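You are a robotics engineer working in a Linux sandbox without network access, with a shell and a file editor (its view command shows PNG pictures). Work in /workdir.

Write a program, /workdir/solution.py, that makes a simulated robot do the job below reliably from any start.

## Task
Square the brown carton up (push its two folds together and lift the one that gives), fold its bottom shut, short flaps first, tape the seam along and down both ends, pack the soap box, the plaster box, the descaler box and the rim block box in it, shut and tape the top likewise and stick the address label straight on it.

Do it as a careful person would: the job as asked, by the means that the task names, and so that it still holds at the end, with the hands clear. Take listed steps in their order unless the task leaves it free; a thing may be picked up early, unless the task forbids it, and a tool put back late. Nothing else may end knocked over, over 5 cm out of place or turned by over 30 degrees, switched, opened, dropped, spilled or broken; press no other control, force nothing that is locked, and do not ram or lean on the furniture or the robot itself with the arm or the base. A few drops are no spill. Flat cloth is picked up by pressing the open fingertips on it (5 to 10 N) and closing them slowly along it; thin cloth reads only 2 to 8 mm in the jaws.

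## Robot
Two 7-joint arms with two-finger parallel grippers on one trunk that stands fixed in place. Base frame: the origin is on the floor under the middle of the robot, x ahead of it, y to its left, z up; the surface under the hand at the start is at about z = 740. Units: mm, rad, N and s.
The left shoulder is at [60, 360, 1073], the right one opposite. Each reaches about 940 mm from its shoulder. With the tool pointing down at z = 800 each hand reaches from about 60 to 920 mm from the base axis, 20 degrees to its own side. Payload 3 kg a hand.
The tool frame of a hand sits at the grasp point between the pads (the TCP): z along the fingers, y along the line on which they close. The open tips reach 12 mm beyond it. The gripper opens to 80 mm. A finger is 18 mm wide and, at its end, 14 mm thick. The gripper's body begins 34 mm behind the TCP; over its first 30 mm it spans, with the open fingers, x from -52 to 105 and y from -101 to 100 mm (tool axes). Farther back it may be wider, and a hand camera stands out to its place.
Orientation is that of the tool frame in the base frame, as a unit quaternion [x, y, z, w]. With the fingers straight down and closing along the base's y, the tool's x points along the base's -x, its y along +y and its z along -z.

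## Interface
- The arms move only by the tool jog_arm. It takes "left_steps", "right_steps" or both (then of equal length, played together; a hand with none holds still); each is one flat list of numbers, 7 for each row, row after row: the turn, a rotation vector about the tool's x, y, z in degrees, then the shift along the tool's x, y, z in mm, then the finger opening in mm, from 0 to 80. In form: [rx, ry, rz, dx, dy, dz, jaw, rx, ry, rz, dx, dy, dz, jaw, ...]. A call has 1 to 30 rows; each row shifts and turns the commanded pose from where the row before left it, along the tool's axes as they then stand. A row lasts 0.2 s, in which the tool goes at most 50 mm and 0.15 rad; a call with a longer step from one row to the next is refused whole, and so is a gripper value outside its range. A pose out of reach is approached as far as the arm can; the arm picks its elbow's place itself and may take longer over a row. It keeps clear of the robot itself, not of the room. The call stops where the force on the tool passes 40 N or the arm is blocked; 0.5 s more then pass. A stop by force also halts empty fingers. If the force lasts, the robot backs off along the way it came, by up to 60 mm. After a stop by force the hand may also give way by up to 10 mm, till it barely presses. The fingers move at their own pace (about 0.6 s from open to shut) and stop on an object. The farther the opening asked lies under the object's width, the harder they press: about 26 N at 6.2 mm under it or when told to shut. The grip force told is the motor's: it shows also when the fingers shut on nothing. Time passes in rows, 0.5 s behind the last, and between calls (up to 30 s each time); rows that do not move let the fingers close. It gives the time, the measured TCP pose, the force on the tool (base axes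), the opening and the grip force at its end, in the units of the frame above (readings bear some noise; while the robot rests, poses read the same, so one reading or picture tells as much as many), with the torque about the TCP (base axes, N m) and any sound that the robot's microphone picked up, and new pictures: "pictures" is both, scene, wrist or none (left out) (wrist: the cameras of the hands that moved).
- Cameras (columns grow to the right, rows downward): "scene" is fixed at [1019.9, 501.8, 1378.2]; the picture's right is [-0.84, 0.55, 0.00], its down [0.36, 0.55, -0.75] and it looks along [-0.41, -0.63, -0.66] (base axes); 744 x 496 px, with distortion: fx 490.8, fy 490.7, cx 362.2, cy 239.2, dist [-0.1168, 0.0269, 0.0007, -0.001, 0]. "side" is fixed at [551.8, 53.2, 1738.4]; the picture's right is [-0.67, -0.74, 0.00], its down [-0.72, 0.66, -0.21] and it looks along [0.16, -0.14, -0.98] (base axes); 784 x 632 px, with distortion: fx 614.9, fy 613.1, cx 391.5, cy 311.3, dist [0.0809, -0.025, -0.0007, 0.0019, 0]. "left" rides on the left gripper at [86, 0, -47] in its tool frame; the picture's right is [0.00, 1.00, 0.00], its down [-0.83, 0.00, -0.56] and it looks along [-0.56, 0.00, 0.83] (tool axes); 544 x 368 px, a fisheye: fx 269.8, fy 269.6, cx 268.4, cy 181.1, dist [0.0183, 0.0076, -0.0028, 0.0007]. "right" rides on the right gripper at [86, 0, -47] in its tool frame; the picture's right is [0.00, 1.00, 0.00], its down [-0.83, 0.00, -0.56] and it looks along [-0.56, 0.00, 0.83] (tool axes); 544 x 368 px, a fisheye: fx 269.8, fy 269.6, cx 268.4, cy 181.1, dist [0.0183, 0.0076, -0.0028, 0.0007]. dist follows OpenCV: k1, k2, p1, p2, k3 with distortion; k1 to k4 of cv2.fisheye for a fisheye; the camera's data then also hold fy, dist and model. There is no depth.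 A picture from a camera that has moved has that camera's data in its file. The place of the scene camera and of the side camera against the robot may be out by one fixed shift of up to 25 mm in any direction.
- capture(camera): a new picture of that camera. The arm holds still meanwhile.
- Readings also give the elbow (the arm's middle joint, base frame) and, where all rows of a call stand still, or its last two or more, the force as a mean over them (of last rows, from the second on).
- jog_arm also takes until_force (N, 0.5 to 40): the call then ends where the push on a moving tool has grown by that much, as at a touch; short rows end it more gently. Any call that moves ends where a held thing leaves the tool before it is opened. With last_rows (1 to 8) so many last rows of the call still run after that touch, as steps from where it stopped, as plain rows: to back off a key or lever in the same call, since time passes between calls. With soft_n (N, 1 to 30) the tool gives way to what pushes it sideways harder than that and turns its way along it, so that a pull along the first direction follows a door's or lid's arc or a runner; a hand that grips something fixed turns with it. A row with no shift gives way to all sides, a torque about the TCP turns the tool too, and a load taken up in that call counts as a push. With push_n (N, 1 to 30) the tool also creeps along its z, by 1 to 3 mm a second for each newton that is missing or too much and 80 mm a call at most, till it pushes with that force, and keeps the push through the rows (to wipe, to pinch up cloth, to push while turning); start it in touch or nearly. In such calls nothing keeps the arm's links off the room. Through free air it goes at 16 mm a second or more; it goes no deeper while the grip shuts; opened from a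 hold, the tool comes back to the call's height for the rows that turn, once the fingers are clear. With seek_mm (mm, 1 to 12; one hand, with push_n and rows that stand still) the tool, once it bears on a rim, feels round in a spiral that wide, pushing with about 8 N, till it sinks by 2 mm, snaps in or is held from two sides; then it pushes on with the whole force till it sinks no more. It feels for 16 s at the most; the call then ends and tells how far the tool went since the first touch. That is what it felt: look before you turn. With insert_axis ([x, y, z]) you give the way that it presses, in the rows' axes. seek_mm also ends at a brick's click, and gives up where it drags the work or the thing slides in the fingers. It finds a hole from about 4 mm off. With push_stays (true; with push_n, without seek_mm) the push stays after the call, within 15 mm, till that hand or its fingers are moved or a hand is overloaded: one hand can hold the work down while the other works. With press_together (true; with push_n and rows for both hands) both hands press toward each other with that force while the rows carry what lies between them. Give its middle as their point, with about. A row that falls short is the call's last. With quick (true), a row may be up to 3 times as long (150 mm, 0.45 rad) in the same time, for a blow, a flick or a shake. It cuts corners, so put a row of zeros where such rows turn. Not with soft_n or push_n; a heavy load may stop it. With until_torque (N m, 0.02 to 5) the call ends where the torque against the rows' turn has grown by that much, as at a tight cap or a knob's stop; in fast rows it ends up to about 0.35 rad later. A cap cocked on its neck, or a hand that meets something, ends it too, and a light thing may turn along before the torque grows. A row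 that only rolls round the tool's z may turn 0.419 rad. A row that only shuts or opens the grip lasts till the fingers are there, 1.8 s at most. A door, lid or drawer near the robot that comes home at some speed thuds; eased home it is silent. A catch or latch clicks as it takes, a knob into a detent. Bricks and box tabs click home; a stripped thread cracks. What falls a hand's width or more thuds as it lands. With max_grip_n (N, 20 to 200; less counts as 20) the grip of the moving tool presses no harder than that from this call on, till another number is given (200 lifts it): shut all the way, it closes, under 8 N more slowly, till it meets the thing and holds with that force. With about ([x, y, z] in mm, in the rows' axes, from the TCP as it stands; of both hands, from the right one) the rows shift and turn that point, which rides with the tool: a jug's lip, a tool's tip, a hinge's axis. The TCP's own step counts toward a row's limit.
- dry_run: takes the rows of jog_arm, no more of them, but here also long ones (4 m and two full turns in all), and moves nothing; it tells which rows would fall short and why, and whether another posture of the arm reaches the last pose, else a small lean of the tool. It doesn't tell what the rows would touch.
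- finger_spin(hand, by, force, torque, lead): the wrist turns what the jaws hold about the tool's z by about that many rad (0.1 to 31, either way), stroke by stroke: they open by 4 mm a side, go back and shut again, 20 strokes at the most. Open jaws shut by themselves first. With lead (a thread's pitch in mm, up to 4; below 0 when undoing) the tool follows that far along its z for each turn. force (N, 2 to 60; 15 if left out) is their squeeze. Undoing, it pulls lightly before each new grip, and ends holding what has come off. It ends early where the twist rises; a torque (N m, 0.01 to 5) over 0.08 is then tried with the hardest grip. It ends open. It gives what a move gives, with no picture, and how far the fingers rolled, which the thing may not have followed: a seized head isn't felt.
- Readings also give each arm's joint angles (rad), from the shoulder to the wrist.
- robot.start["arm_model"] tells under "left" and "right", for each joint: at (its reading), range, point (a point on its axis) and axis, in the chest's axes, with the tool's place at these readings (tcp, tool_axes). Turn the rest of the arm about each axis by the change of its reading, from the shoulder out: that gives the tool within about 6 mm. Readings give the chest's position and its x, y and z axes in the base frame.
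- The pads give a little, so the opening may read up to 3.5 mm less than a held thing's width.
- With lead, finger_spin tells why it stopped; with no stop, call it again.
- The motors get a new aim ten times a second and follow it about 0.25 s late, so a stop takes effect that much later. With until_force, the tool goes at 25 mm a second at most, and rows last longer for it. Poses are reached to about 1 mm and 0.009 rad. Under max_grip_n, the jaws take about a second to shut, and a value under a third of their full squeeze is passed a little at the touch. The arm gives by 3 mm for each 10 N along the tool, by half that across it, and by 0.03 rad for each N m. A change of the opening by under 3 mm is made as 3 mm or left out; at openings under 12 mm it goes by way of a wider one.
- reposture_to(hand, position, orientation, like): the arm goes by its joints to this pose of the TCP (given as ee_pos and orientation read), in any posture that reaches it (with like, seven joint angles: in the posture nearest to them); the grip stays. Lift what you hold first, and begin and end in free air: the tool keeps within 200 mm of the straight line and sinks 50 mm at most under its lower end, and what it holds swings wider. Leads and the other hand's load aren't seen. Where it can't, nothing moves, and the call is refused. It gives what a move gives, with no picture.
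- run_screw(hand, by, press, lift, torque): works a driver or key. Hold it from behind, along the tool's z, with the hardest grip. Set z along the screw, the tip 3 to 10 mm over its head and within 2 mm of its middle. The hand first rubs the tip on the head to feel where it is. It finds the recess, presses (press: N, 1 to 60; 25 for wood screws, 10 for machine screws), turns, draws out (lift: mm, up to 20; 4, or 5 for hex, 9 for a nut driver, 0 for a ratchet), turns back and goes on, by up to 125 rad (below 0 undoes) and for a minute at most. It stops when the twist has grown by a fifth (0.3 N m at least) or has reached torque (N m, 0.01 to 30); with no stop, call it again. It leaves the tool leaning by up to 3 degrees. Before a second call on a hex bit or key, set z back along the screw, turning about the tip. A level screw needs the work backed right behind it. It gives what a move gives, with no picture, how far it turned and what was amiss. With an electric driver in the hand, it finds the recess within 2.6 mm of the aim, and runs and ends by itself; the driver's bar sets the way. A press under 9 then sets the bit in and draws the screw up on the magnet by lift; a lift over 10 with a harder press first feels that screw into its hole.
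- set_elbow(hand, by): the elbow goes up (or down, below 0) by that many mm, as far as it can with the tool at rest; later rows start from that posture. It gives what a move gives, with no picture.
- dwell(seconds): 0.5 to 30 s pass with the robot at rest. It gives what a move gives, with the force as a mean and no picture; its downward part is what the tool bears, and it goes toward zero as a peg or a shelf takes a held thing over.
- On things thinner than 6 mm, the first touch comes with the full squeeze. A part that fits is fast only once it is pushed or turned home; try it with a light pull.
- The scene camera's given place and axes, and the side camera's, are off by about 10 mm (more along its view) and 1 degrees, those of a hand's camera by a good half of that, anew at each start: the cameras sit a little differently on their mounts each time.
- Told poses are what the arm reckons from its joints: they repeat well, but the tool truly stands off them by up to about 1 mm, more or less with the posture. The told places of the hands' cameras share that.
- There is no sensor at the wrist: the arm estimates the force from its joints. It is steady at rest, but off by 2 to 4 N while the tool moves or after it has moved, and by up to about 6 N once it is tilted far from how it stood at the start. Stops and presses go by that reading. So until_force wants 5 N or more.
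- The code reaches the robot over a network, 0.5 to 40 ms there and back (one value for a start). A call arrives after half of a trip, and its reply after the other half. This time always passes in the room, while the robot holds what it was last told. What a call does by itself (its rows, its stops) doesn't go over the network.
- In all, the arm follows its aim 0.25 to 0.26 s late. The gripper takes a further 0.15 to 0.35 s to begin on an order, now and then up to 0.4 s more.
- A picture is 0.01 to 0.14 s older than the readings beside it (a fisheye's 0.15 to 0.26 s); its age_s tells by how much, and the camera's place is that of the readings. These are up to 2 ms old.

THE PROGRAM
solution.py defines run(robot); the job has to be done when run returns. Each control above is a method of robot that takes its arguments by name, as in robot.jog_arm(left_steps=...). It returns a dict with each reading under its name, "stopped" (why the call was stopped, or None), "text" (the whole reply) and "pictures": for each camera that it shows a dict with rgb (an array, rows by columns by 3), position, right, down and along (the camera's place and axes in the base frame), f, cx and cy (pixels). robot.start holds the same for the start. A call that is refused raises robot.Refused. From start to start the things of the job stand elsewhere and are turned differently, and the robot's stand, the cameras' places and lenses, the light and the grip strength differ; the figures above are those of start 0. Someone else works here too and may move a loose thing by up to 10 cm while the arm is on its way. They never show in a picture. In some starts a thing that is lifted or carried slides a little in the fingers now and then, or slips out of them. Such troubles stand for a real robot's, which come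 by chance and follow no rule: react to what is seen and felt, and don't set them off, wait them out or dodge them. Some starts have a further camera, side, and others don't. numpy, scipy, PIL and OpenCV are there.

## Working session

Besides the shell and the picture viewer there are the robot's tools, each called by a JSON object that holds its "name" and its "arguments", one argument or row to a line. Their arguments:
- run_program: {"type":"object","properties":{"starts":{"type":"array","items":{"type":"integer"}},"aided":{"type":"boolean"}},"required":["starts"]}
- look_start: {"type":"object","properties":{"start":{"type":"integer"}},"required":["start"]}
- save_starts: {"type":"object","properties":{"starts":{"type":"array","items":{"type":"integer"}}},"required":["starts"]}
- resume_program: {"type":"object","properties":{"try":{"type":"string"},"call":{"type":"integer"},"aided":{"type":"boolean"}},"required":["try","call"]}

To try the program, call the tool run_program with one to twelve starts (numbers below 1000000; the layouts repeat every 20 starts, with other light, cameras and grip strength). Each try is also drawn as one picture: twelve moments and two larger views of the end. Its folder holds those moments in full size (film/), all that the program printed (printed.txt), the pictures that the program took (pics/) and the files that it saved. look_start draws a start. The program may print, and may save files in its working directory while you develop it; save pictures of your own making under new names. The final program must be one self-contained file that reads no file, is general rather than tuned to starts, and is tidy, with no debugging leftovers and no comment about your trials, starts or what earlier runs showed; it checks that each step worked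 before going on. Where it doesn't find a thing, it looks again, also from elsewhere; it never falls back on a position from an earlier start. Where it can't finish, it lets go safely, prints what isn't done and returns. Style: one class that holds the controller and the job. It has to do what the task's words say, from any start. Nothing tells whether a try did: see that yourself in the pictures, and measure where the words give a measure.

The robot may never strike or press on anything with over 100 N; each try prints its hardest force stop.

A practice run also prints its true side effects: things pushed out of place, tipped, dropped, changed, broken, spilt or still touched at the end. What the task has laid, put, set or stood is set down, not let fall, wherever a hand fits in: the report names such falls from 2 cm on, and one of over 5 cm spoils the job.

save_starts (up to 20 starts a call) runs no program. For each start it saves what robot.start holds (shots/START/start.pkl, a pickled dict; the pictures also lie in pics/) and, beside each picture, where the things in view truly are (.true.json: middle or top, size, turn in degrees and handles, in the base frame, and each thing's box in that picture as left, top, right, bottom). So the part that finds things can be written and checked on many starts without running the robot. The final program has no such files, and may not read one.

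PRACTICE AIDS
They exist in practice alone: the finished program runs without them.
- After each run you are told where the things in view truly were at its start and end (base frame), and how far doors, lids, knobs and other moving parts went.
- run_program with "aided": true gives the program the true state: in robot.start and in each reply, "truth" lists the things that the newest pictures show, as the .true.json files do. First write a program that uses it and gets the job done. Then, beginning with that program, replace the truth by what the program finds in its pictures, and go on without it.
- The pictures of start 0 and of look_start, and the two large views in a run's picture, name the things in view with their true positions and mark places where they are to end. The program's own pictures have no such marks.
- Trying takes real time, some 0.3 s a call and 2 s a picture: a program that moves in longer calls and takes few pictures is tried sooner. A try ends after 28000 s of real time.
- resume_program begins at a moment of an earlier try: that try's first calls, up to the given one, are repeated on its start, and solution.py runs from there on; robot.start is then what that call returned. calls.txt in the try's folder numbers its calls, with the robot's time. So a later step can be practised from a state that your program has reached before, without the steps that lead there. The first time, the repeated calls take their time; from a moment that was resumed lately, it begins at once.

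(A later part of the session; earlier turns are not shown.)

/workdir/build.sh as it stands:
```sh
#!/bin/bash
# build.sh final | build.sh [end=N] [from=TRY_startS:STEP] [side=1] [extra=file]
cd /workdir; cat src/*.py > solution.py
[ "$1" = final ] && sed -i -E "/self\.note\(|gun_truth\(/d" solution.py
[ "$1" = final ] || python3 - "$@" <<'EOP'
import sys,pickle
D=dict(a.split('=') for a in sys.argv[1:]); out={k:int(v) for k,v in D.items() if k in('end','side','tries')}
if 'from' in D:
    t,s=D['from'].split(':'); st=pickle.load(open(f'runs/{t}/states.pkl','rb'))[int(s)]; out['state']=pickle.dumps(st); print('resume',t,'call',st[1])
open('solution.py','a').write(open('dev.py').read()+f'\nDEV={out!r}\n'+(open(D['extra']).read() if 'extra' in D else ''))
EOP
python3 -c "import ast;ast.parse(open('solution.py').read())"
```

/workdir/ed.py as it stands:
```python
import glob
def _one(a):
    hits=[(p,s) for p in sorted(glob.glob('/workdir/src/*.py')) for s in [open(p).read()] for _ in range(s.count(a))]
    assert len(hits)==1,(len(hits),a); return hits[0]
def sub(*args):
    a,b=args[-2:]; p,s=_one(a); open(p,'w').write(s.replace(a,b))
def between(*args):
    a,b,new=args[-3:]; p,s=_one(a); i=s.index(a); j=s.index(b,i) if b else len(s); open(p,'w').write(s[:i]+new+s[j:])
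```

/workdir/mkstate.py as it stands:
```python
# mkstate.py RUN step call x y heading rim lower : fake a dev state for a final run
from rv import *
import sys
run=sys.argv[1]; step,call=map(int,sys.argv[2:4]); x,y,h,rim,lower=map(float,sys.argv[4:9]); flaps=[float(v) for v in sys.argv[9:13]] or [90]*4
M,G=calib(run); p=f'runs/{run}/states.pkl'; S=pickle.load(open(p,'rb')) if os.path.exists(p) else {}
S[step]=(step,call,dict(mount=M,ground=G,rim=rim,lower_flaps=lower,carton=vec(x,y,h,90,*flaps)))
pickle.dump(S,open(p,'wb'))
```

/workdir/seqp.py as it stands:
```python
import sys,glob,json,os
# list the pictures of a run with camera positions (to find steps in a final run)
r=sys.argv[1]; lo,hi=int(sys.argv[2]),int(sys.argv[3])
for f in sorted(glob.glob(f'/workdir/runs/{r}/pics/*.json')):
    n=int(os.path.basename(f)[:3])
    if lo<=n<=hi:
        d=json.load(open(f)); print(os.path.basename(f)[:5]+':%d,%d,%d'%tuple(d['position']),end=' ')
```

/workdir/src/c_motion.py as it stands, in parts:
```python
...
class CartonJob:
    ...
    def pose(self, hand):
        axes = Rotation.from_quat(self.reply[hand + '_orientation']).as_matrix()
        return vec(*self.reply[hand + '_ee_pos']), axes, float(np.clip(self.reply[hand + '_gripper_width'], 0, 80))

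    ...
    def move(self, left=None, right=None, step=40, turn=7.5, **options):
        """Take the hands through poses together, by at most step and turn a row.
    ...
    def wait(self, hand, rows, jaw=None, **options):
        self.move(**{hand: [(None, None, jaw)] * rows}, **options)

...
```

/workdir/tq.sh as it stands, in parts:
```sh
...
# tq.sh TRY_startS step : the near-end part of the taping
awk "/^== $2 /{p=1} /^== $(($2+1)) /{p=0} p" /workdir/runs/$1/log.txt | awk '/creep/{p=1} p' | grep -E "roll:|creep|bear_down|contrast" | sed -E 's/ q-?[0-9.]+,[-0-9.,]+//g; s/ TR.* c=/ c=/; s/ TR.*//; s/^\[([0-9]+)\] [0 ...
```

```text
truly, at the end (base frame, mm): brown carton middle [702.0, -101.0, 792.0], turned -19.0 degrees; soap box middle [666.0, -211.0, 818.0], turned -108.0 degrees; brown carton inside top [674.0, -183.0, 748.0], turned -19.0 degrees; plaster box middle [666.0, -212.0, 790.0], turned -108.0 degrees; descaler box middle [664.0, -211.0, 760.0], turned -108.0 degrees; rim block box middle [751.0, -238.0, 763.0], turned -108.0 degrees; address label middle [601.0, 51.0, 1009.0], turned 0.0 degrees; brown carton back top flap middle [666.0, -226.0, 843.0], turned to 90.2 degrees (shut 90.0, open 0.0); brown carton back wall middle [652.0, -267.0, 792.0], turned to 92.0 degrees (shut 90.0, open 0.0); brown carton front top flap middle [688.0, -142.0, 843.0], turned to 90.3 degrees (shut 90.0, open 0.0); brown carton left top flap middle [603.0, -158.0, 839.0], turned to 90.0 degrees (shut 90.0, open 0.0); brown carton right top flap middle [751.0, -210.0, 839.0], turned to 90.0 degrees (shut 90.0, open 0.0); brown carton left wall middle [562.0, -145.0, 792.0], turned to 88.0 degrees (shut 90.0, open 0.0); brown carton back bottom flap middle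 [666.0, -226.0, 742.0], turned to 90.0 degrees (shut 90.0, open 0.0); brown carton right wall middle [793.0, -223.0, 792.0], turned to 88.0 degrees (shut 90.0, open 0.0); red tape gun middle [776.0, -589.0, 769.0], turned 11.0 degrees
truly, parts that move: brown carton back bottom flap turns from 90 (shut) to 0 (open) degrees: 0 at the start, -0.3 to 90.3 on the way, 90 at the end; brown carton right bottom flap turns from 90 (shut) to 0 (open) degrees: -0 at the start, -0 to 134.4 on the way, 89.7 at the end; brown carton front bottom flap turns from 90 (shut) to 0 (open) degrees: 0 at the start, -0.3 to 90.3 on the way, 90 at the end; brown carton back wall turns from 90 (shut) to 0 (open) degrees: 178 at the start, 53 to 178 on the way, 92 at the end; brown carton left bottom flap turns from 90 (shut) to 0 (open) degrees: 0 at the start, 0 to 129.3 on the way, 89.7 at the end; brown carton right wall turns from 90 (shut) to 0 (open) degrees: 2 at the start, 2 to 127 on the way, 88 at the end; brown carton left wall turns from 90 (shut) to 0 (open) degrees: 2 at the start, 2 to 127 on the way, 88 at the end; brown carton back top flap turns from 90 (shut) to 0 (open) degrees: 0 at the start, -1.3 to 90.3 on the way, 90.2 at the end
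Trouble: stopped in row 2 (left hand): the force on the tool passed its limit at 40 N (the readings are from after the stop); the commanded pose is now the measured one
Trouble: the label is not to be seen
Trouble: the label is not to be seen
Not done: peel the label, stick the label on

start 521: the program ran to its end; ended at 1095 s after 501 calls; force stops 0; side effects: none; picture: runs/131_start521/film.png
truly, at the start (base frame, mm): brown carton middle [718.0, -209.0, 742.0], turned -72.0 degrees; soap box middle [816.0, 4.0, 755.0], turned -110.0 degrees; brown carton inside top [675.0, -223.0, 828.0], turned -72.0 degrees; plaster box middle [777.0, 166.0, 753.0], turned -106.0 degrees; descaler box middle [682.0, 33.0, 757.0], turned -87.0 degrees; rim block box middle [655.0, 186.0, 756.0], turned -81.0 degrees; address label middle [916.0, 106.0, 815.0], turned -103.0 degrees; brown carton front bottom flap middle [628.0, -238.0, 742.0], turned to 0.0 degrees (shut 90.0, open 0.0); brown carton left bottom flap middle [621.0, -203.0, 749.0], turned to 0.0 degrees (shut 90.0, open 0.0); brown carton back bottom flap middle [679.0, -400.0, 752.0], turned to 0.0 degrees (shut 90.0, open 0.0); brown carton left wall middle [707.0, -176.0, 749.0], turned to 2.0 degrees (shut 90.0, open 0.0); brown carton back wall middle [769.0, -371.0, 752.0], turned to 178.0 degrees (shut 90.0, open 0.0)
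truly, at the end (base frame, mm): brown carton middle [699.0, -96.0, 792.0], turned -17.0 degrees; soap box middle [669.0, -203.0, 818.0], turned -108.0 degrees; brown carton inside top [673.0, -179.0, 748.0], turned -17.0 degrees; plaster box middle [668.0, -203.0, 790.0], turned -108.0 degrees; descaler box middle [668.0, -203.0, 760.0], turned -107.0 degrees; rim block box middle [748.0, -229.0, 763.0], turned -107.0 degrees; address label middle [689.0, -136.0, 845.0], turned -108.0 degrees; brown carton back top flap middle [666.0, -223.0, 843.0], turned to 90.2 degrees (shut 90.0, open 0.0); brown carton back wall middle [654.0, -264.0, 792.0], turned to 92.2 degrees (shut 90.0, open 0.0); brown carton front top flap middle [686.0, -137.0, 843.0], turned to 90.2 degrees (shut 90.0, open 0.0); brown carton left top flap middle [602.0, -155.0, 839.0], turned to 90.0 degrees (shut 90.0, open 0.0); brown carton right top flap middle [751.0, -205.0, 839.0], turned to 90.0 degrees (shut 90.0, open 0.0); brown carton left wall middle [560.0, -144.0, 792.0], turned to 87.8 degrees (shut 90.0, open 0.0); brown carton back bottom flap middle [666.0, -223.0, 742.0], turned to 90.0 degrees (shut 90.0, open 0.0); brown carton right wall middle [793.0, -216.0, 792.0], turned to 87.8 degrees (shut 90.0, open 0.0); red tape gun middle [786.0, -584.0, 769.0], turned 9.0 degrees
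truly, parts that move: brown carton front bottom flap turns from 90 (shut) to 0 (open) degrees: 0 at the start, 0 to 90.3 on the way, 90 at the end; brown carton left bottom flap turns from 90 (shut) to 0 (open) degrees: 0 at the start, 0 to 128.2 on the way, 89.7 at the end; brown carton back bottom flap turns from 90 (shut) to 0 (open) degrees: 0 at the start, -0.9 to 90.3 on the way, 90 at the end; brown carton left wall turns from 90 (shut) to 0 (open) degrees: 2 at the start, 2 to 126.7 on the way, 87.8 at the end; brown carton back wall turns from 90 (shut) to 0 (open) degrees: 178 at the start, 53.3 to 178 on the way, 92.2 at the end; brown carton back top flap turns from 90 (shut) to 0 (open) degrees: 0 at the start, -1.6 to 90.3 on the way, 90.2 at the end; brown carton left top flap turns from 90 (shut) to 0 (open) degrees: 0 at the start, 0 to 135 on the way, 90 at the end; brown carton front top flap turns from 90 (shut) to 0 (open) degrees: 0 at the start, -1.5 to 90.3 on the way, 90.2 at the end
Trouble: the rim block box is no longer there
The job is done.

start 523: the program ran to its end; ended at 1021 s after 476 calls; force stops 0; side effects: none; picture: runs/131_start523/film.png
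truly, at the start (base frame, mm): brown carton middle [738.0, -201.0, 742.0], turned -91.0 degrees; soap box middle [785.0, 3.0, 755.0], turned -68.0 degrees; brown carton inside top [693.0, -201.0, 828.0], turned -91.0 degrees; plaster box middle [767.0, 138.0, 753.0], turned -103.0 degrees; descaler box middle [666.0, 27.0, 757.0], turned -90.0 degrees; rim block box middle [640.0, 200.0, 756.0], turned -115.0 degrees; address label middle [895.0, 99.0, 815.0], turned -88.0 degrees; brown carton back bottom flap middle [641.0, -370.0, 752.0], turned to 0.0 degrees (shut 90.0, open 0.0); brown carton front bottom flap middle [644.0, -200.0, 742.0], turned to 0.0 degrees (shut 90.0, open 0.0); brown carton left bottom flap middle [648.0, -165.0, 749.0], turned to 0.0 degrees (shut 90.0, open 0.0); brown carton back wall middle [734.0, -371.0, 752.0], turned to 178.0 degrees (shut 90.0, open 0.0); brown carton left wall middle [738.0, -166.0, 749.0], turned to 2.0 degrees (shut 90.0, open 0.0); brown carton back top flap middle [828.0, -373.0, 752.0], turned to 0.0 degrees (shut 90.0, open 0.0); label feeder middle [921.0, 100.0, 777.0], turned -88.0 degrees
truly, at the end (base frame, mm): brown carton middle [703.0, -101.0, 792.0], turned -20.0 degrees; soap box middle [666.0, -208.0, 818.0], turned -110.0 degrees; brown carton inside top [673.0, -183.0, 748.0], turned -20.0 degrees; plaster box middle [666.0, -209.0, 790.0], turned -110.0 degrees; descaler box middle [665.0, -208.0, 760.0], turned -110.0 degrees; rim block box middle [746.0, -238.0, 763.0], turned -109.0 degrees; address label middle [690.0, -143.0, 845.0], turned -110.0 degrees; brown carton back top flap middle [664.0, -226.0, 843.0], turned to 90.2 degrees (shut 90.0, open 0.0); brown carton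 back wall middle [649.0, -266.0, 792.0], turned to 92.2 degrees (shut 90.0, open 0.0); brown carton front top flap middle [688.0, -142.0, 843.0], turned to 90.2 degrees (shut 90.0, open 0.0); brown carton left top flap middle [603.0, -155.0, 839.0], turned to 90.0 degrees (shut 90.0, open 0.0); brown carton right top flap middle [749.0, -212.0, 839.0], turned to 90.0 degrees (shut 90.0, open 0.0); brown carton left wall middle [561.0, -142.0, 792.0], turned to 87.8 degrees (shut 90.0, open 0.0); brown carton back bottom flap middle [664.0, -226.0, 742.0], turned to 90.0 degrees (shut 90.0, open 0.0); brown carton right wall middle [790.0, -226.0, 792.0], turned to 87.8 degrees (shut 90.0, open 0.0); red tape gun middle [787.0, -586.0, 769.0], turned 10.0 degrees
truly, parts that move: brown carton back bottom flap turns from 90 (shut) to 0 (open) degrees: 0 at the start, -1.5 to 90.3 on the way, 90 at the end; brown carton front bottom flap turns from 90 (shut) to 0 (open) degrees: 0 at the start, -1.5 to 90.3 on the way, 90 at the end; brown carton left bottom flap turns from 90 (shut) to 0 (open) degrees: 0 at the start, 0 to 128.4 on the way, 89.7 at the end; brown carton back wall turns from 90 (shut) to 0 (open) degrees: 178 at the start, 53.5 to 178 on the way, 92.2 at the end; brown carton left wall turns from 90 (shut) to 0 (open) degrees: 2 at the start, 2 to 126.5 on the way, 87.8 at the end; brown carton back top flap turns from 90 (shut) to 0 (open) degrees: 0 at the start, -1.5 to 90.3 on the way, 90.2 at the end; brown carton front top flap turns from 90 (shut) to 0 (open) degrees: 0 at the start, -1.6 to 90.3 on the way, 90.2 at the end; brown carton left top flap turns from 90 (shut) to 0 (open) degrees: 0 at the start, 0 to 137.9 on the way, 90 at the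 end
The job is done.

start 524: the program ran to its end; ended at 999 s after 460 calls; force stops 0; side effects: none; picture: runs/131_start524/film.png
truly, at the start (base frame, mm): brown carton middle [705.0, -167.0, 742.0], turned -78.0 degrees; soap box middle [725.0, 38.0, 755.0], turned -60.0 degrees; brown carton inside top [661.0, -176.0, 828.0], turned -78.0 degrees; plaster box middle [792.0, 183.0, 753.0], turned -109.0 degrees; descaler box middle [621.0, 26.0, 757.0], turned -116.0 degrees; rim block box middle [675.0, 163.0, 756.0], turned -75.0 degrees; address label middle [895.0, 44.0, 815.0], turned -108.0 degrees; brown carton left bottom flap middle [609.0, -151.0, 749.0], turned to 0.0 degrees (shut 90.0, open 0.0); brown carton front bottom flap middle [613.0, -186.0, 742.0], turned to 0.0 degrees (shut 90.0, open 0.0); brown carton back bottom flap middle [649.0, -353.0, 752.0], turned to 0.0 degrees (shut 90.0, open 0.0); brown carton left wall middle [697.0, -132.0, 749.0], turned to 2.0 degrees (shut 90.0, open 0.0); brown carton right bottom flap middle [660.0, -386.0, 745.0], turned to -0.0 degrees (shut 90.0, open 0.0); brown carton back wall middle [741.0, -333.0, 752.0], turned to 178.0 degrees (shut 90.0, open 0.0); brown carton right wall middle [748.0, -367.0, 745.0], turned to 2.0 degrees (shut 90.0, open 0.0); brown carton left top flap middle [785.0, -113.0, 749.0], turned to 0.0 degrees (shut 90.0, open 0.0); brown carton front top flap middle [796.0, -147.0, 742.0], turned to 0.0 degrees (shut 90.0, open 0.0)
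truly, at the end (base frame, mm): brown carton middle [703.0, -101.0, 792.0], turned -19.0 degrees; soap box middle [669.0, -206.0, 818.0], turned -109.0 degrees; brown carton inside top [674.0, -182.0, 748.0], turned -19.0 degrees; plaster box middle [669.0, -208.0, 790.0], turned -109.0 degrees; descaler box middle [667.0, -209.0, 760.0], turned -109.0 degrees; rim block box middle [752.0, -239.0, 763.0], turned -110.0 degrees; address label middle [691.0, -141.0, 845.0], turned -110.0 degrees; brown carton back top flap middle [665.0, -226.0, 843.0], turned to 90.2 degrees (shut 90.0, open 0.0); brown carton back wall middle [651.0, -266.0, 792.0], turned to 92.3 degrees (shut 90.0, open 0.0); brown carton front top flap middle [688.0, -141.0, 843.0], turned to 90.2 degrees (shut 90.0, open 0.0); brown carton left top flap middle [603.0, -156.0, 839.0], turned to 90.0 degrees (shut 90.0, open 0.0); brown carton right top flap middle [751.0, -211.0, 839.0], turned to 90.0 degrees (shut 90.0, open 0.0); brown carton left wall middle [562.0, -143.0, 792.0], turned to 87.7 degrees (shut 90.0, open 0.0); brown carton back bottom flap middle [665.0, -226.0, 742.0], turned to 90.0 degrees (shut 90.0, open 0.0); brown carton right wall middle [792.0, -224.0, 792.0], turned to 87.7 degrees (shut 90.0, open 0.0); red tape gun middle [790.0, -589.0, 769.0], turned 7.0 degrees
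truly, parts that move: brown carton left bottom flap turns from 90 (shut) to 0 (open) degrees: 0 at the start, 0 to 127.3 on the way, 89.7 at the end; brown carton front bottom flap turns from 90 (shut) to 0 (open) degrees: 0 at the start, 0 to 90.3 on the way, 90 at the end; brown carton back bottom flap turns from 90 (shut) to 0 (open) degrees: 0 at the start, -1 to 90.3 on the way, 90 at the end; brown carton left wall turns from 90 (shut) to 0 (open) degrees: 2 at the start, 2 to 126.5 on the way, 87.7 at the end; brown carton right bottom flap turns from 90 (shut) to 0 (open) degrees: -0 at the start, -0.1 to 137.2 on the way, 89.7 at the end; brown carton back wall turns from 90 (shut) to 0 (open) degrees: 178 at the start, 53.5 to 178 on the way, 92.3 at the end; brown carton right wall turns from 90 (shut) to 0 (open) degrees: 2 at the start, 2 to 126.5 on the way, 87.7 at the end; brown carton left top flap turns from 90 (shut) to 0 (open) degrees: 0 at the start, 0 to 134.6 on the way, 90 at the end
The job is done.
```

```bash
cd /workdir; ls runs/131_start508 runs/131_start508/film; tail -62 runs/131_start508/calls.txt | head -32 | tr '\n' ';'; echo; python3 seqp.py 131_start508 440 510; echo; grep -iv "jog_arm$" runs/131_start506/calls.txt | head; grep -iv "jog_arm$" runs/131_start508/calls.txt | head
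```

```text
runs/131_start508:
calls.txt
film
film.png
pics
printed.txt
solution.py

runs/131_start508/film:
00_0s.png
01_37s.png
02_76s.png
03_117s.png
04_174s.png
05_248s.png
06_347s.png
07_487s.png
08_677s.png
09_797s.png
10_934s.png
11_1057s.png
442 950.9 s jog_arm;443 952.5 s jog_arm;444 954.2 s jog_arm;445 957.9 s jog_arm;446 959.8 s reposture_to;447 961.8 s jog_arm;448 962.5 s jog_arm;449 965.2 s jog_arm;450 969.8 s jog_arm;451 970.5 s jog_arm;452 973.7 s jog_arm;453 976.2 s jog_arm;454 977.7 s jog_arm;455 979.2 s jog_arm;456 980.8 s jog_arm;457 981.5 s jog_arm;458 985.0 s jog_arm;459 985.8 s jog_arm;460 988.1 s jog_arm;461 989.3 s jog_arm;462 992.9 s jog_arm;463 994.0 s jog_arm;464 994.8 s jog_arm;465 998.2 s jog_arm;466 1000.0 s jog_arm;467 1000.7 s jog_arm;468 1006.8 s jog_arm;469 1008.0 s jog_arm;470 1008.7 s jog_arm;471 1010.3 s jog_arm;472 1011.0 s jog_arm;473 1012.9 s jog_arm;
444_l:526,-132,883 502_l:454,-80,964 505_r:856,-358,951 509_l:619,110,1058 
83 179.1 s reposture_to
318 684.4 s reposture_to
334 723.6 s reposture_to
365 800.6 s reposture_to
443 947.5 s reposture_to
83 185.5 s reposture_to
320 689.9 s reposture_to
336 729.8 s reposture_to
367 809.1 s reposture_to
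446 959.8 s reposture_to
```

View /workdir/runs/131_start508/film.png

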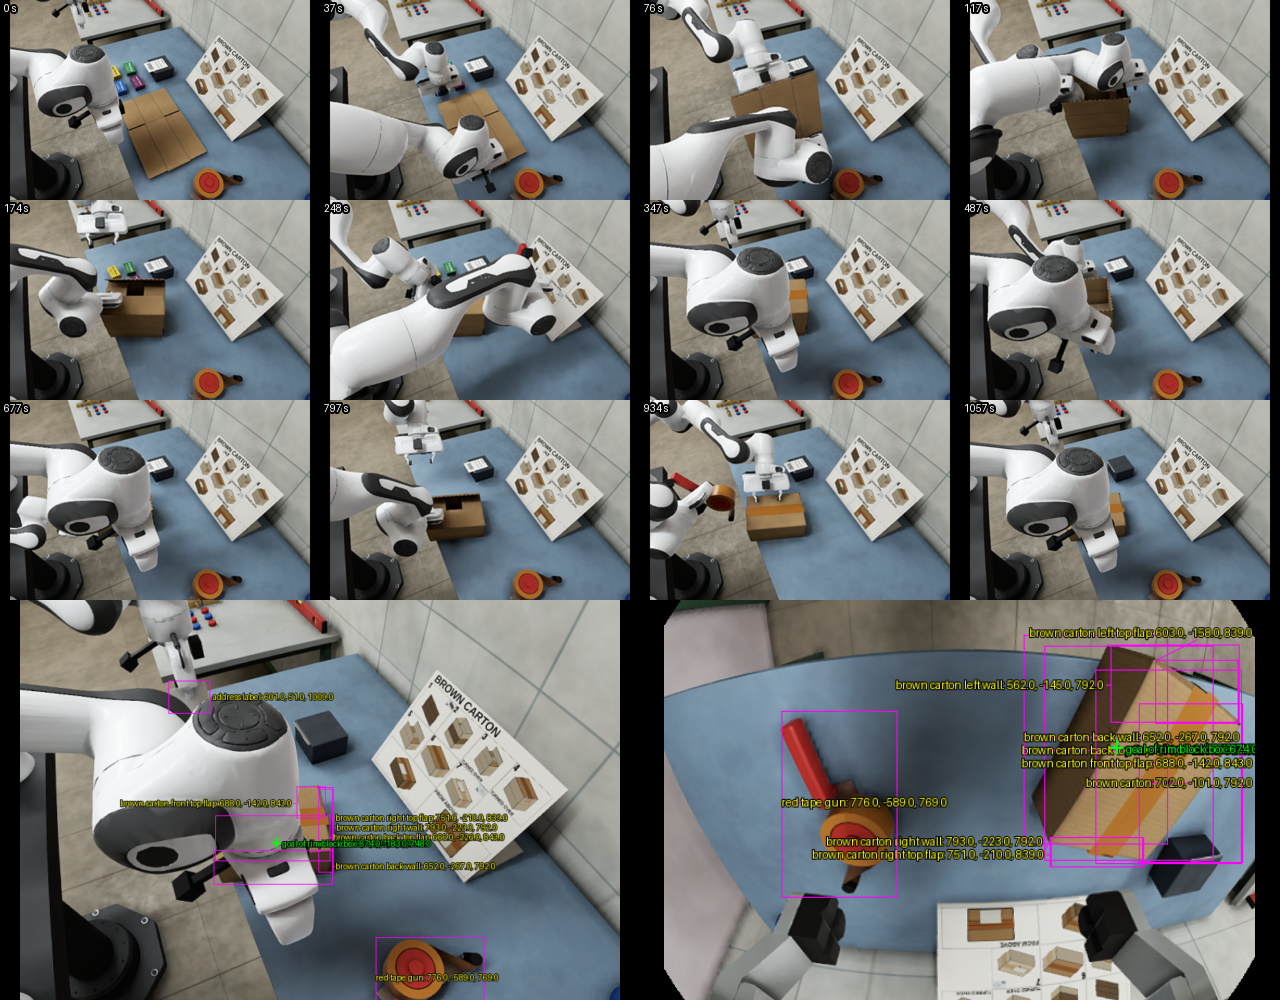

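```bash
cd /workdir; python3 mkstate.py 131_start508 15 453 677 -184 -19 842 90; ./build.sh from=131_start508:15 tries=1; python3 seqp.py 131_start508 500 560
```

```text
resume 131_start508 call 453
```

{"name": "resume_program", "arguments": {
  "try": "131_start508",
  "call": 453,
  "aided": true
}}

```text
start 508: the program ran to its end; ended at 999 s after 13 calls; force stops 1, the hardest at 49 N; side effects: supplies label is still touched; picture: runs/132_start508/film.png
truly, at the start (base frame, mm): brown carton middle [760.0, -165.0, 742.0], turned -90.0 degrees; soap box middle [770.0, 40.0, 755.0], turned -87.0 degrees; brown carton inside top [715.0, -165.0, 828.0], turned -90.0 degrees; plaster box middle [770.0, 165.0, 753.0], turned -94.0 degrees; descaler box middle [675.0, 40.0, 757.0], turned -92.0 degrees; rim block box middle [675.0, 165.0, 756.0], turned -85.0 degrees; address label middle [895.0, 70.0, 815.0], turned -90.0 degrees; brown carton back bottom flap middle [666.0, -335.0, 752.0], turned to 0.0 degrees (shut 90.0, open 0.0); brown carton right bottom flap middle [670.0, -370.0, 745.0], turned to -0.0 degrees (shut 90.0, open 0.0); brown carton front bottom flap middle [666.0, -165.0, 742.0], turned to 0.0 degrees (shut 90.0, open 0.0); brown carton back wall middle [760.0, -335.0, 752.0], turned to 178.0 degrees (shut 90.0, open 0.0); brown carton left bottom flap middle [670.0, -130.0, 749.0], turned to 0.0 degrees (shut 90.0, open 0.0); brown carton right wall middle [760.0, -370.0, 745.0], turned to 2.0 degrees (shut 90.0, open 0.0); brown carton left wall middle [760.0, -130.0, 749.0], turned to 2.0 degrees (shut 90.0, open 0.0); brown carton back top flap middle [854.0, -335.0, 752.0], turned to 0.0 degrees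 (shut 90.0, open 0.0); brown carton right top flap middle [850.0, -370.0, 745.0], turned to -0.0 degrees (shut 90.0, open 0.0)
truly, at the end (base frame, mm): brown carton middle [702.0, -101.0, 792.0], turned -19.0 degrees; soap box middle [666.0, -211.0, 818.0], turned -108.0 degrees; brown carton inside top [674.0, -183.0, 748.0], turned -19.0 degrees; plaster box middle [666.0, -212.0, 790.0], turned -108.0 degrees; descaler box middle [664.0, -211.0, 760.0], turned -108.0 degrees; rim block box middle [751.0, -238.0, 763.0], turned -108.0 degrees; address label middle [599.0, 49.0, 1010.0], turned 0.0 degrees; brown carton back top flap middle [666.0, -226.0, 843.0], turned to 90.2 degrees (shut 90.0, open 0.0); brown carton back wall middle [652.0, -267.0, 792.0], turned to 92.0 degrees (shut 90.0, open 0.0); brown carton front top flap middle [688.0, -142.0, 843.0], turned to 90.3 degrees (shut 90.0, open 0.0); brown carton left top flap middle [603.0, -158.0, 839.0], turned to 90.0 degrees (shut 90.0, open 0.0); brown carton right top flap middle [751.0, -210.0, 839.0], turned to 90.0 degrees (shut 90.0, open 0.0); brown carton left wall middle [562.0, -145.0, 792.0], turned to 88.0 degrees (shut 90.0, open 0.0); brown carton back bottom flap middle [666.0, -226.0, 742.0], turned to 90.0 degrees (shut 90.0, open 0.0); brown carton right wall middle [793.0, -223.0, 792.0], turned to 88.0 degrees (shut 90.0, open 0.0); red tape gun middle [776.0, -589.0, 769.0], turned 11.0 degrees
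truly, parts that move: brown carton back bottom flap turns from 90 (shut) to 0 (open) degrees: 0 at the start, -0.3 to 90.3 on the way, 90 at the end; brown carton right bottom flap turns from 90 (shut) to 0 (open) degrees: -0 at the start, -0 to 134.4 on the way, 89.7 at the end; brown carton front bottom flap turns from 90 (shut) to 0 (open) degrees: 0 at the start, -0.3 to 90.3 on the way, 90 at the end; brown carton back wall turns from 90 (shut) to 0 (open) degrees: 178 at the start, 53 to 178 on the way, 92 at the end; brown carton left bottom flap turns from 90 (shut) to 0 (open) degrees: 0 at the start, 0 to 129.3 on the way, 89.7 at the end; brown carton right wall turns from 90 (shut) to 0 (open) degrees: 2 at the start, 2 to 127 on the way, 88 at the end; brown carton left wall turns from 90 (shut) to 0 (open) degrees: 2 at the start, 2 to 127 on the way, 88 at the end; brown carton back top flap turns from 90 (shut) to 0 (open) degrees: 0 at the start, -1.3 to 90.3 on the way, 90.2 at the end
Trouble: stopped in row 2 (left hand): the force on the tool passed its limit at 49 N (the readings are from after the stop); the commanded pose is now the measured one
```

```bash
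cd /workdir; cut -c1-330 runs/132_start508/log.txt | sed 's/ TR .*//'; ls runs/132_start508 runs/132_start508/pics; python3 -c "
from PIL import Image
import numpy as np
I=[np.array(Image.open(k).convert('RGB').resize((816,552))) for k in ('runs/131_start508/pics/514_left.png','runs/131_start508/pics/525_left.png')]
Image.fromarray(np.hstack(I)).save('v/a.png')"
```

```text
== 15 peel the label
[454] 978s look_round:1406 |l 700,111,1001 F-0,-1,-0 w80 q0.3,0.6,0.0,1.4,0.0,1.2,0.4
[455] 979s look_round:1407 |l 700,111,1001 F0,-1,-0 w80 q0.3,0.6,0.0,1.4,0.0,1.2,0.4
[456] 981s look_round:1406 |l 689,211,1000 F0,-1,-1 w80 q0.2,0.4,0.1,1.7,-0.1,1.2,-0.3
[457] 981s look_round:1407 |l 689,211,1000 F0,-1,-1 w80 q0.2,0.4,0.1,1.7,-0.1,1.2,-0.3
  FIT1 find_level:1392 green 543.1,-112.5,79.4 q0.11 from 536,-124,72 plaster box=666,-212,790/-108.0 
  FIT2 find_level:1392 green 531.2,-131.9,100.4 q0.18 from 532,-136,96 plaster box=666,-212,790/-108.0 
  FIT3 find_level:1392 white 896.7,70.5,0.2 q0.94 from 900,68,0 address label=895,70,815/-90.0 
[458] 986s peel_label:1591 |l 804,71,855 F2,-0,-0 w40 q0.5,0.9,-0.3,1.5,-1.1,0.1,-0.1
[459] 987s peel_label:1593 |l 804,71,855 F2,-0,-0 w40 q0.5,0.9,-0.3,1.5,-1.1,0.1,-0.1
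  FIT4 peel_label:1593 white 897.3,69.3,-0.1 q0.94 from 897,70,0 address label=895,70,815/-90.0 
[460] 989s peel_label:1597 |l 848,70,824 F2,-2,1 w40 q0.4,1.1,-0.2,1.2,-1.0,0.2,-0.3
[461] 990s peel_label:1598 STOP:stopped in row 2 (left hand): the force on the tool passed its limit at 49 N (the readings are from after the  |l 853,70,838 F1,-0,3 w0 q0.4,1.1,-0.2,1.2,-1.0,0.2,-0.2
  NOTE TROUBLE stopped in row 2 (left hand): the force on the tool passed its limit at 49 N (the readings are from after the stop); the commanded pose is now the measured one
[462] 994s withdraw:1652 |l 839,69,1039 F2,0,0 w0 q0.3,0.7,0.0,1.4,-0.8,0.4,-0.6
[463] 995s withdraw:1652 |r 600,-419,1080 F3,-1,1 w80 q-0.1,-0.0,0.0,2.1,0.0,1.1,-0.1
[464] 996s withdraw:1653 |l 839,69,1039 F3,0,0 w0 q0.3,0.7,0.0,1.4,-0.8,0.4,-0.6 |r 600,-419,1079 F3,-1,1 w80 q-0.1,-0.0,0.0,2.1,0.0,1.1,-0.1
[465] 999s rest:678 |l 601,89,1061 F0,1,0 w80 q0.4,0.2,0.1,1.9,-0.0,1.1,0.5 |r 600,-420,1060 F3,-1,1 w80 q-0.1,0.0,0.0,2.1,0.0,1.0,-0.1
FAILED gave up
runs/132_start508:
calls.txt
film
film.png
fit001.pkl
fit001_0.png
fit001_1.png
fit002.pkl
fit002_0.png
fit002_1.png
fit003.pkl
fit003_0.png
fit003_1.png
fit004.pkl
fit004_0.png
log.txt
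pics
printed.txt
solution.py

runs/132_start508/pics:
510_left.json
510_left.png
512_left.json
512_left.png
515_left.json
515_left.png
522_scene.json
522_scene.png
```

View /workdir/v/a.png

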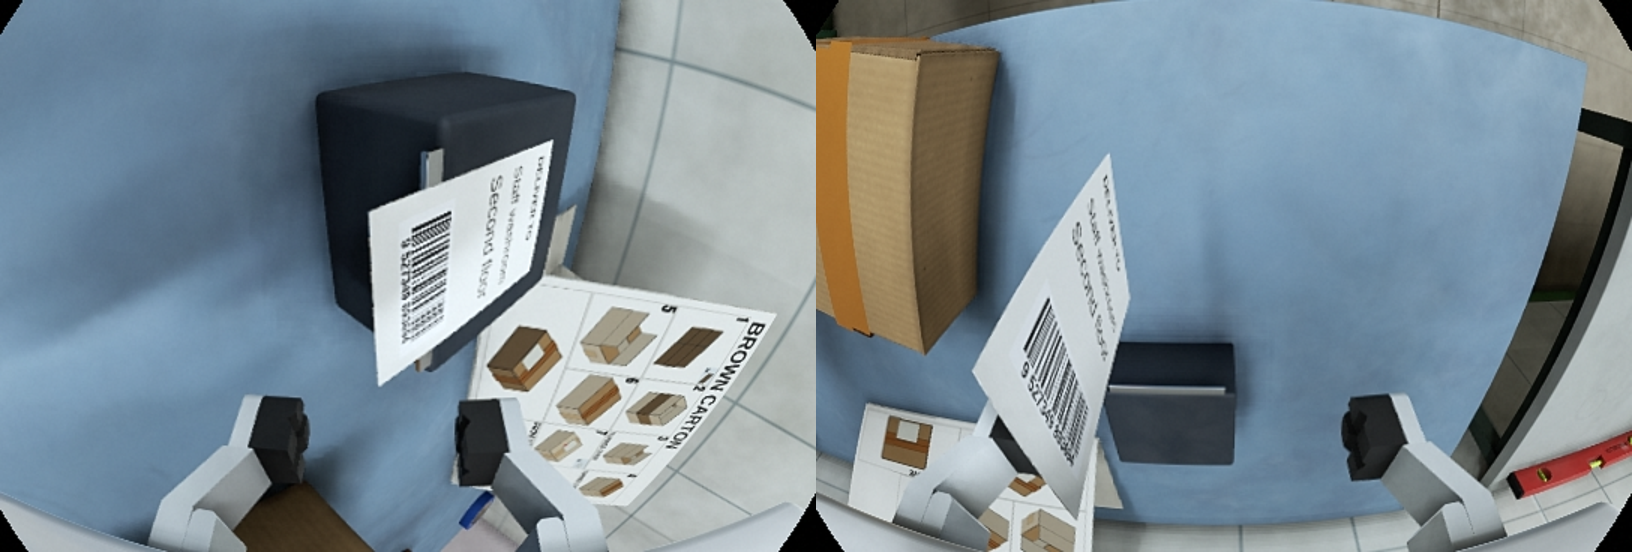

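```bash
cd /workdir; cat > e1.py <<'E'
from ed import *
between("        self.move([pose(-40, 0, 40), pose(0, 0, 40)]", "        self.move(pose(-60, 170, 0), step=15)", '''        self.move([pose(-40, 0, 40), pose(2, -2, 40)], step=10, max_grip_n=200)

        # The lower finger lifts the free end into line with the jaws first, or shutting would lever it on the feeder.
        self.move([pose(2, 0, 20)] * 3 + [pose(7, 15, 20)] * 3, step=6)
        self.wait('left', 6, 0, until_force=15)
        self.move([pose(7, 22, 0), pose(12, 45, 0), pose(28, 78, 0), pose(22, 115, 0)], step=5)
''')
E
python3 e1.py; ./build.sh from=131_start508:15 tries=1
```

```text
resume 131_start508 call 453
```

{"name": "resume_program", "arguments": {
  "try": "131_start508",
  "call": 453,
  "aided": true
}}

```text
start 508: the program ran to its end; ended at 1051 s after 30 calls; force stops 0; side effects: none; picture: runs/133_start508/film.png
truly, at the start (base frame, mm): brown carton middle [760.0, -165.0, 742.0], turned -90.0 degrees; soap box middle [770.0, 40.0, 755.0], turned -87.0 degrees; brown carton inside top [715.0, -165.0, 828.0], turned -90.0 degrees; plaster box middle [770.0, 165.0, 753.0], turned -94.0 degrees; descaler box middle [675.0, 40.0, 757.0], turned -92.0 degrees; rim block box middle [675.0, 165.0, 756.0], turned -85.0 degrees; address label middle [895.0, 70.0, 815.0], turned -90.0 degrees; brown carton back bottom flap middle [666.0, -335.0, 752.0], turned to 0.0 degrees (shut 90.0, open 0.0); brown carton right bottom flap middle [670.0, -370.0, 745.0], turned to -0.0 degrees (shut 90.0, open 0.0); brown carton front bottom flap middle [666.0, -165.0, 742.0], turned to 0.0 degrees (shut 90.0, open 0.0); brown carton back wall middle [760.0,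 -335.0, 752.0], turned to 178.0 degrees (shut 90.0, open 0.0); brown carton left bottom flap middle [670.0, -130.0, 749.0], turned to 0.0 degrees (shut 90.0, open 0.0); brown carton right wall middle [760.0, -370.0, 745.0], turned to 2.0 degrees (shut 90.0, open 0.0); brown carton left wall middle [760.0, -130.0, 749.0], turned to 2.0 degrees (shut 90.0, open 0.0); brown carton back top flap middle [854.0, -335.0, 752.0], turned to 0.0 degrees (shut 90.0, open 0.0); brown carton right top flap middle [850.0, -370.0, 745.0], turned to -0.0 degrees (shut 90.0, open 0.0)
truly, at the end (base frame, mm): brown carton middle [702.0, -101.0, 792.0], turned -19.0 degrees; address label middle [690.0, -142.0, 845.0], turned -109.0 degrees; brown carton back top flap middle [666.0, -226.0, 843.0], turned to 90.2 degrees (shut 90.0, open 0.0); brown carton back wall middle [652.0, -267.0, 792.0], turned to 92.0 degrees (shut 90.0, open 0.0); brown carton front top flap middle [688.0, -141.0, 843.0], turned to 90.3 degrees (shut 90.0, open 0.0); brown carton left top flap middle [603.0, -157.0, 839.0], turned to 90.0 degrees (shut 90.0, open 0.0); brown carton right top flap middle [751.0, -210.0, 839.0], turned to 90.0 degrees (shut 90.0, open 0.0); brown carton left wall middle [561.0, -145.0, 792.0], turned to 88.0 degrees (shut 90.0, open 0.0); brown carton back bottom flap middle [666.0, -226.0, 742.0], turned to 90.0 degrees (shut 90.0, open 0.0); brown carton right wall middle [792.0, -223.0, 792.0], turned to 88.0 degrees (shut 90.0, open 0.0); red tape gun middle [776.0, -589.0, 769.0], turned 11.0 degrees; label feeder middle [921.0, 70.0, 777.0], turned -90.0 degrees
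truly, parts that move: brown carton back bottom flap turns from 90 (shut) to 0 (open) degrees: 0 at the start, 0 to 90 on the way, 90 at the end; brown carton right bottom flap turns from 90 (shut) to 0 (open) degrees: -0 at the start, -0 to -0 on the way, -0 at the end; brown carton front bottom flap turns from 90 (shut) to 0 (open) degrees: 0 at the start, 0 to 90 on the way, 90 at the end; brown carton back wall turns from 90 (shut) to 0 (open) degrees: 178 at the start, 92 to 178 on the way, 92 at the end; brown carton left bottom flap turns from 90 (shut) to 0 (open) degrees: 0 at the start, 0 to 0 on the way, 0 at the end; brown carton right wall turns from 90 (shut) to 0 (open) degrees: 2 at the start, 2 to 88 on the way, 88 at the end; brown carton left wall turns from 90 (shut) to 0 (open) degrees: 2 at the start, 2 to 88 on the way, 88 at the end; brown carton back top flap turns from 90 (shut) to 0 (open) degrees: 0 at the start, 0 to 90.2 on the way, 90.2 at the end
```

```bash
cd /workdir; cut -c1-260 runs/133_start508/log.txt | sed 's/ TR .*//' | sed -E 's/ q-?[0-9.]+,[-0-9.,]+//g' | sed -n 9,60p; cat > k26.py <<'E'
# the picture after the peel, of several runs
import sys,glob,json,os,numpy as np
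from PIL import Image, ImageDraw
I=[]
for r in sys.argv[1:]:
    fs=sorted(glob.glob(f'runs/{r}/pics/*_left.png'),key=lambda f:int(os.path.basename(f).split('_')[0]))
    im=Image.open(fs[-2]).convert('RGB').crop((130,90,420,368)); ImageDraw.Draw(im).text((3,3),r,fill='yellow'); I.append(np.array(im))
while len(I)%5: I.append(I[0]*0)
Image.fromarray(np.vstack([np.hstack(I[i:i+5]) for i in range(0,len(I),5)])).save('v/a.png')
E
python3 k26.py 133_start508 131_start50{0,1,2,3,4,5,6,7} 131_start521
```

```text
[458] 986s peel_label:1591 |l 803,72,854 F2,0,-1 w40
[459] 987s peel_label:1593 |l 803,72,855 F2,0,-0 w40
  FIT4 peel_label:1593 white 897.1,69.4,-0.1 q0.93 from 896,70,-0 address label=895,70,815/-90.0 
[460] 989s peel_label:1597 |l 850,70,823 F2,-1,1 w40
[461] 991s peel_label:1600 |l 855,70,840 F2,-0,0 w20
[462] 994s peel_label:1601 |l 855,70,839 F1,-0,1 w0
[463] 999s peel_label:1602 |l 870,70,940 F3,1,-0 w0
[464] 1001s peel_label:1603 |l 788,71,994 F2,-0,1 w0
[465] 1002s peel_label:1604 |l 789,70,994 F3,-0,1 w0
== done; resume step 16 at call 465
== 16 stick the label on
[466] 1008s lay_label:1618 |l 683,-140,964 F4,0,-1 w0 |r 757,-269,913 F1,-2,3 w80
[467] 1012s lay_label:1620 |l 658,-131,893 F2,-1,0 w0
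[468] 1015s lay_label:1622 |r 777,-162,875 F2,-4,2 w80
[469] 1017s lay_label:1623 |r 777,-161,863 F-0,-2,10 w80
[470] 1019s lay_label:1624 |l 660,-132,881 F3,-0,-0 w14
[471] 1024s lay_label:1625 |l 604,-112,908 F3,-0,1 w14
[472] 1025s lay_label:1626 |l 585,-105,988 F3,-0,-0 w14
[473] 1029s rest:678 |l 600,90,1061 F2,-1,0 w80
[474] 1031s lay_label:1629 |r 735,-147,878 F4,-2,2 w80
[475] 1033s lay_label:1630 |r 736,-148,863 F4,-1,9 w80
  NOTE dab 3.6,-1.4,8.9
[476] 1035s lay_label:1629 |r 700,-136,878 F3,-1,5 w80
[477] 1037s lay_label:1630 |r 700,-135,863 F0,-2,12 w80
  NOTE dab 0.5,-1.7,12.5
[478] 1040s lay_label:1632 |r 691,-278,983 F1,-2,3 w80
[479] 1043s rest:678 |r 600,-420,1060 F3,-0,1 w80
[480] 1047s lay_label:1634 |l 654,-130,951 F2,0,-0 w80
[481] 1048s lay_label:1636 |l 654,-129,951 F2,-0,-0 w80
  FIT5 lay_label:1635 white 691.0,-141.7,-19.0 q0.95 from 691,-142,-19 address label=690,-142,845/-109.0 
[482] 1051s rest:678 |l 601,89,1059 F0,-0,-1 w80
== done; resume step 17 at call 482
```

View /workdir/v/a.png

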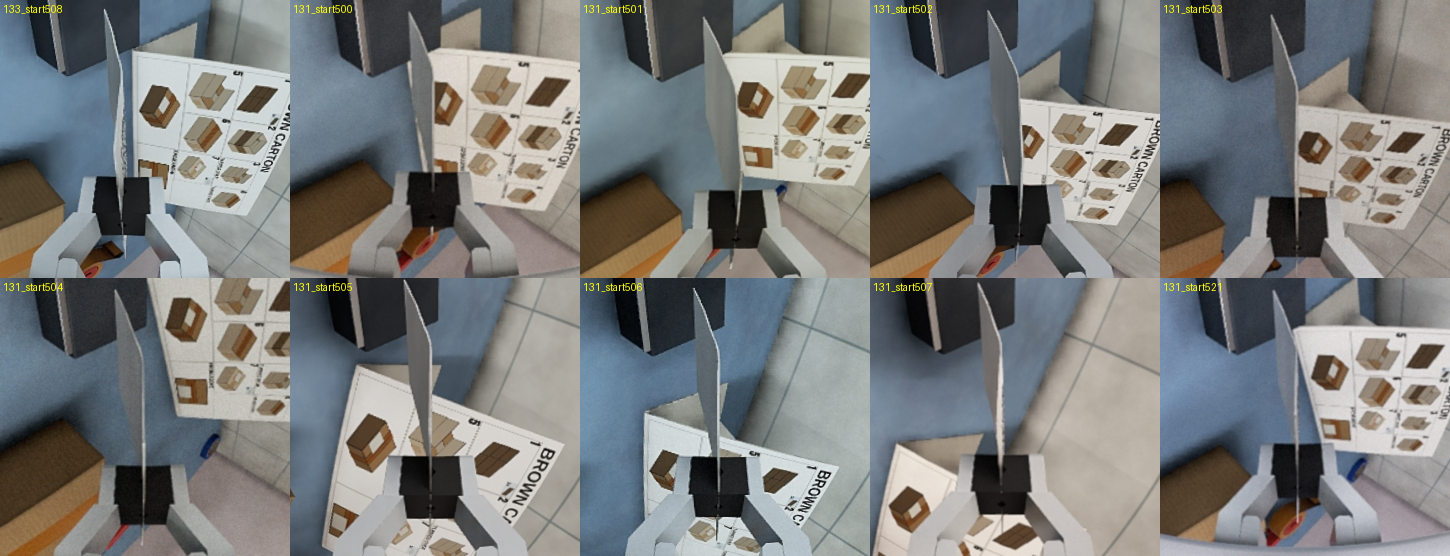

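```bash
cd /workdir; ./build.sh
```

```text
(no output)
```

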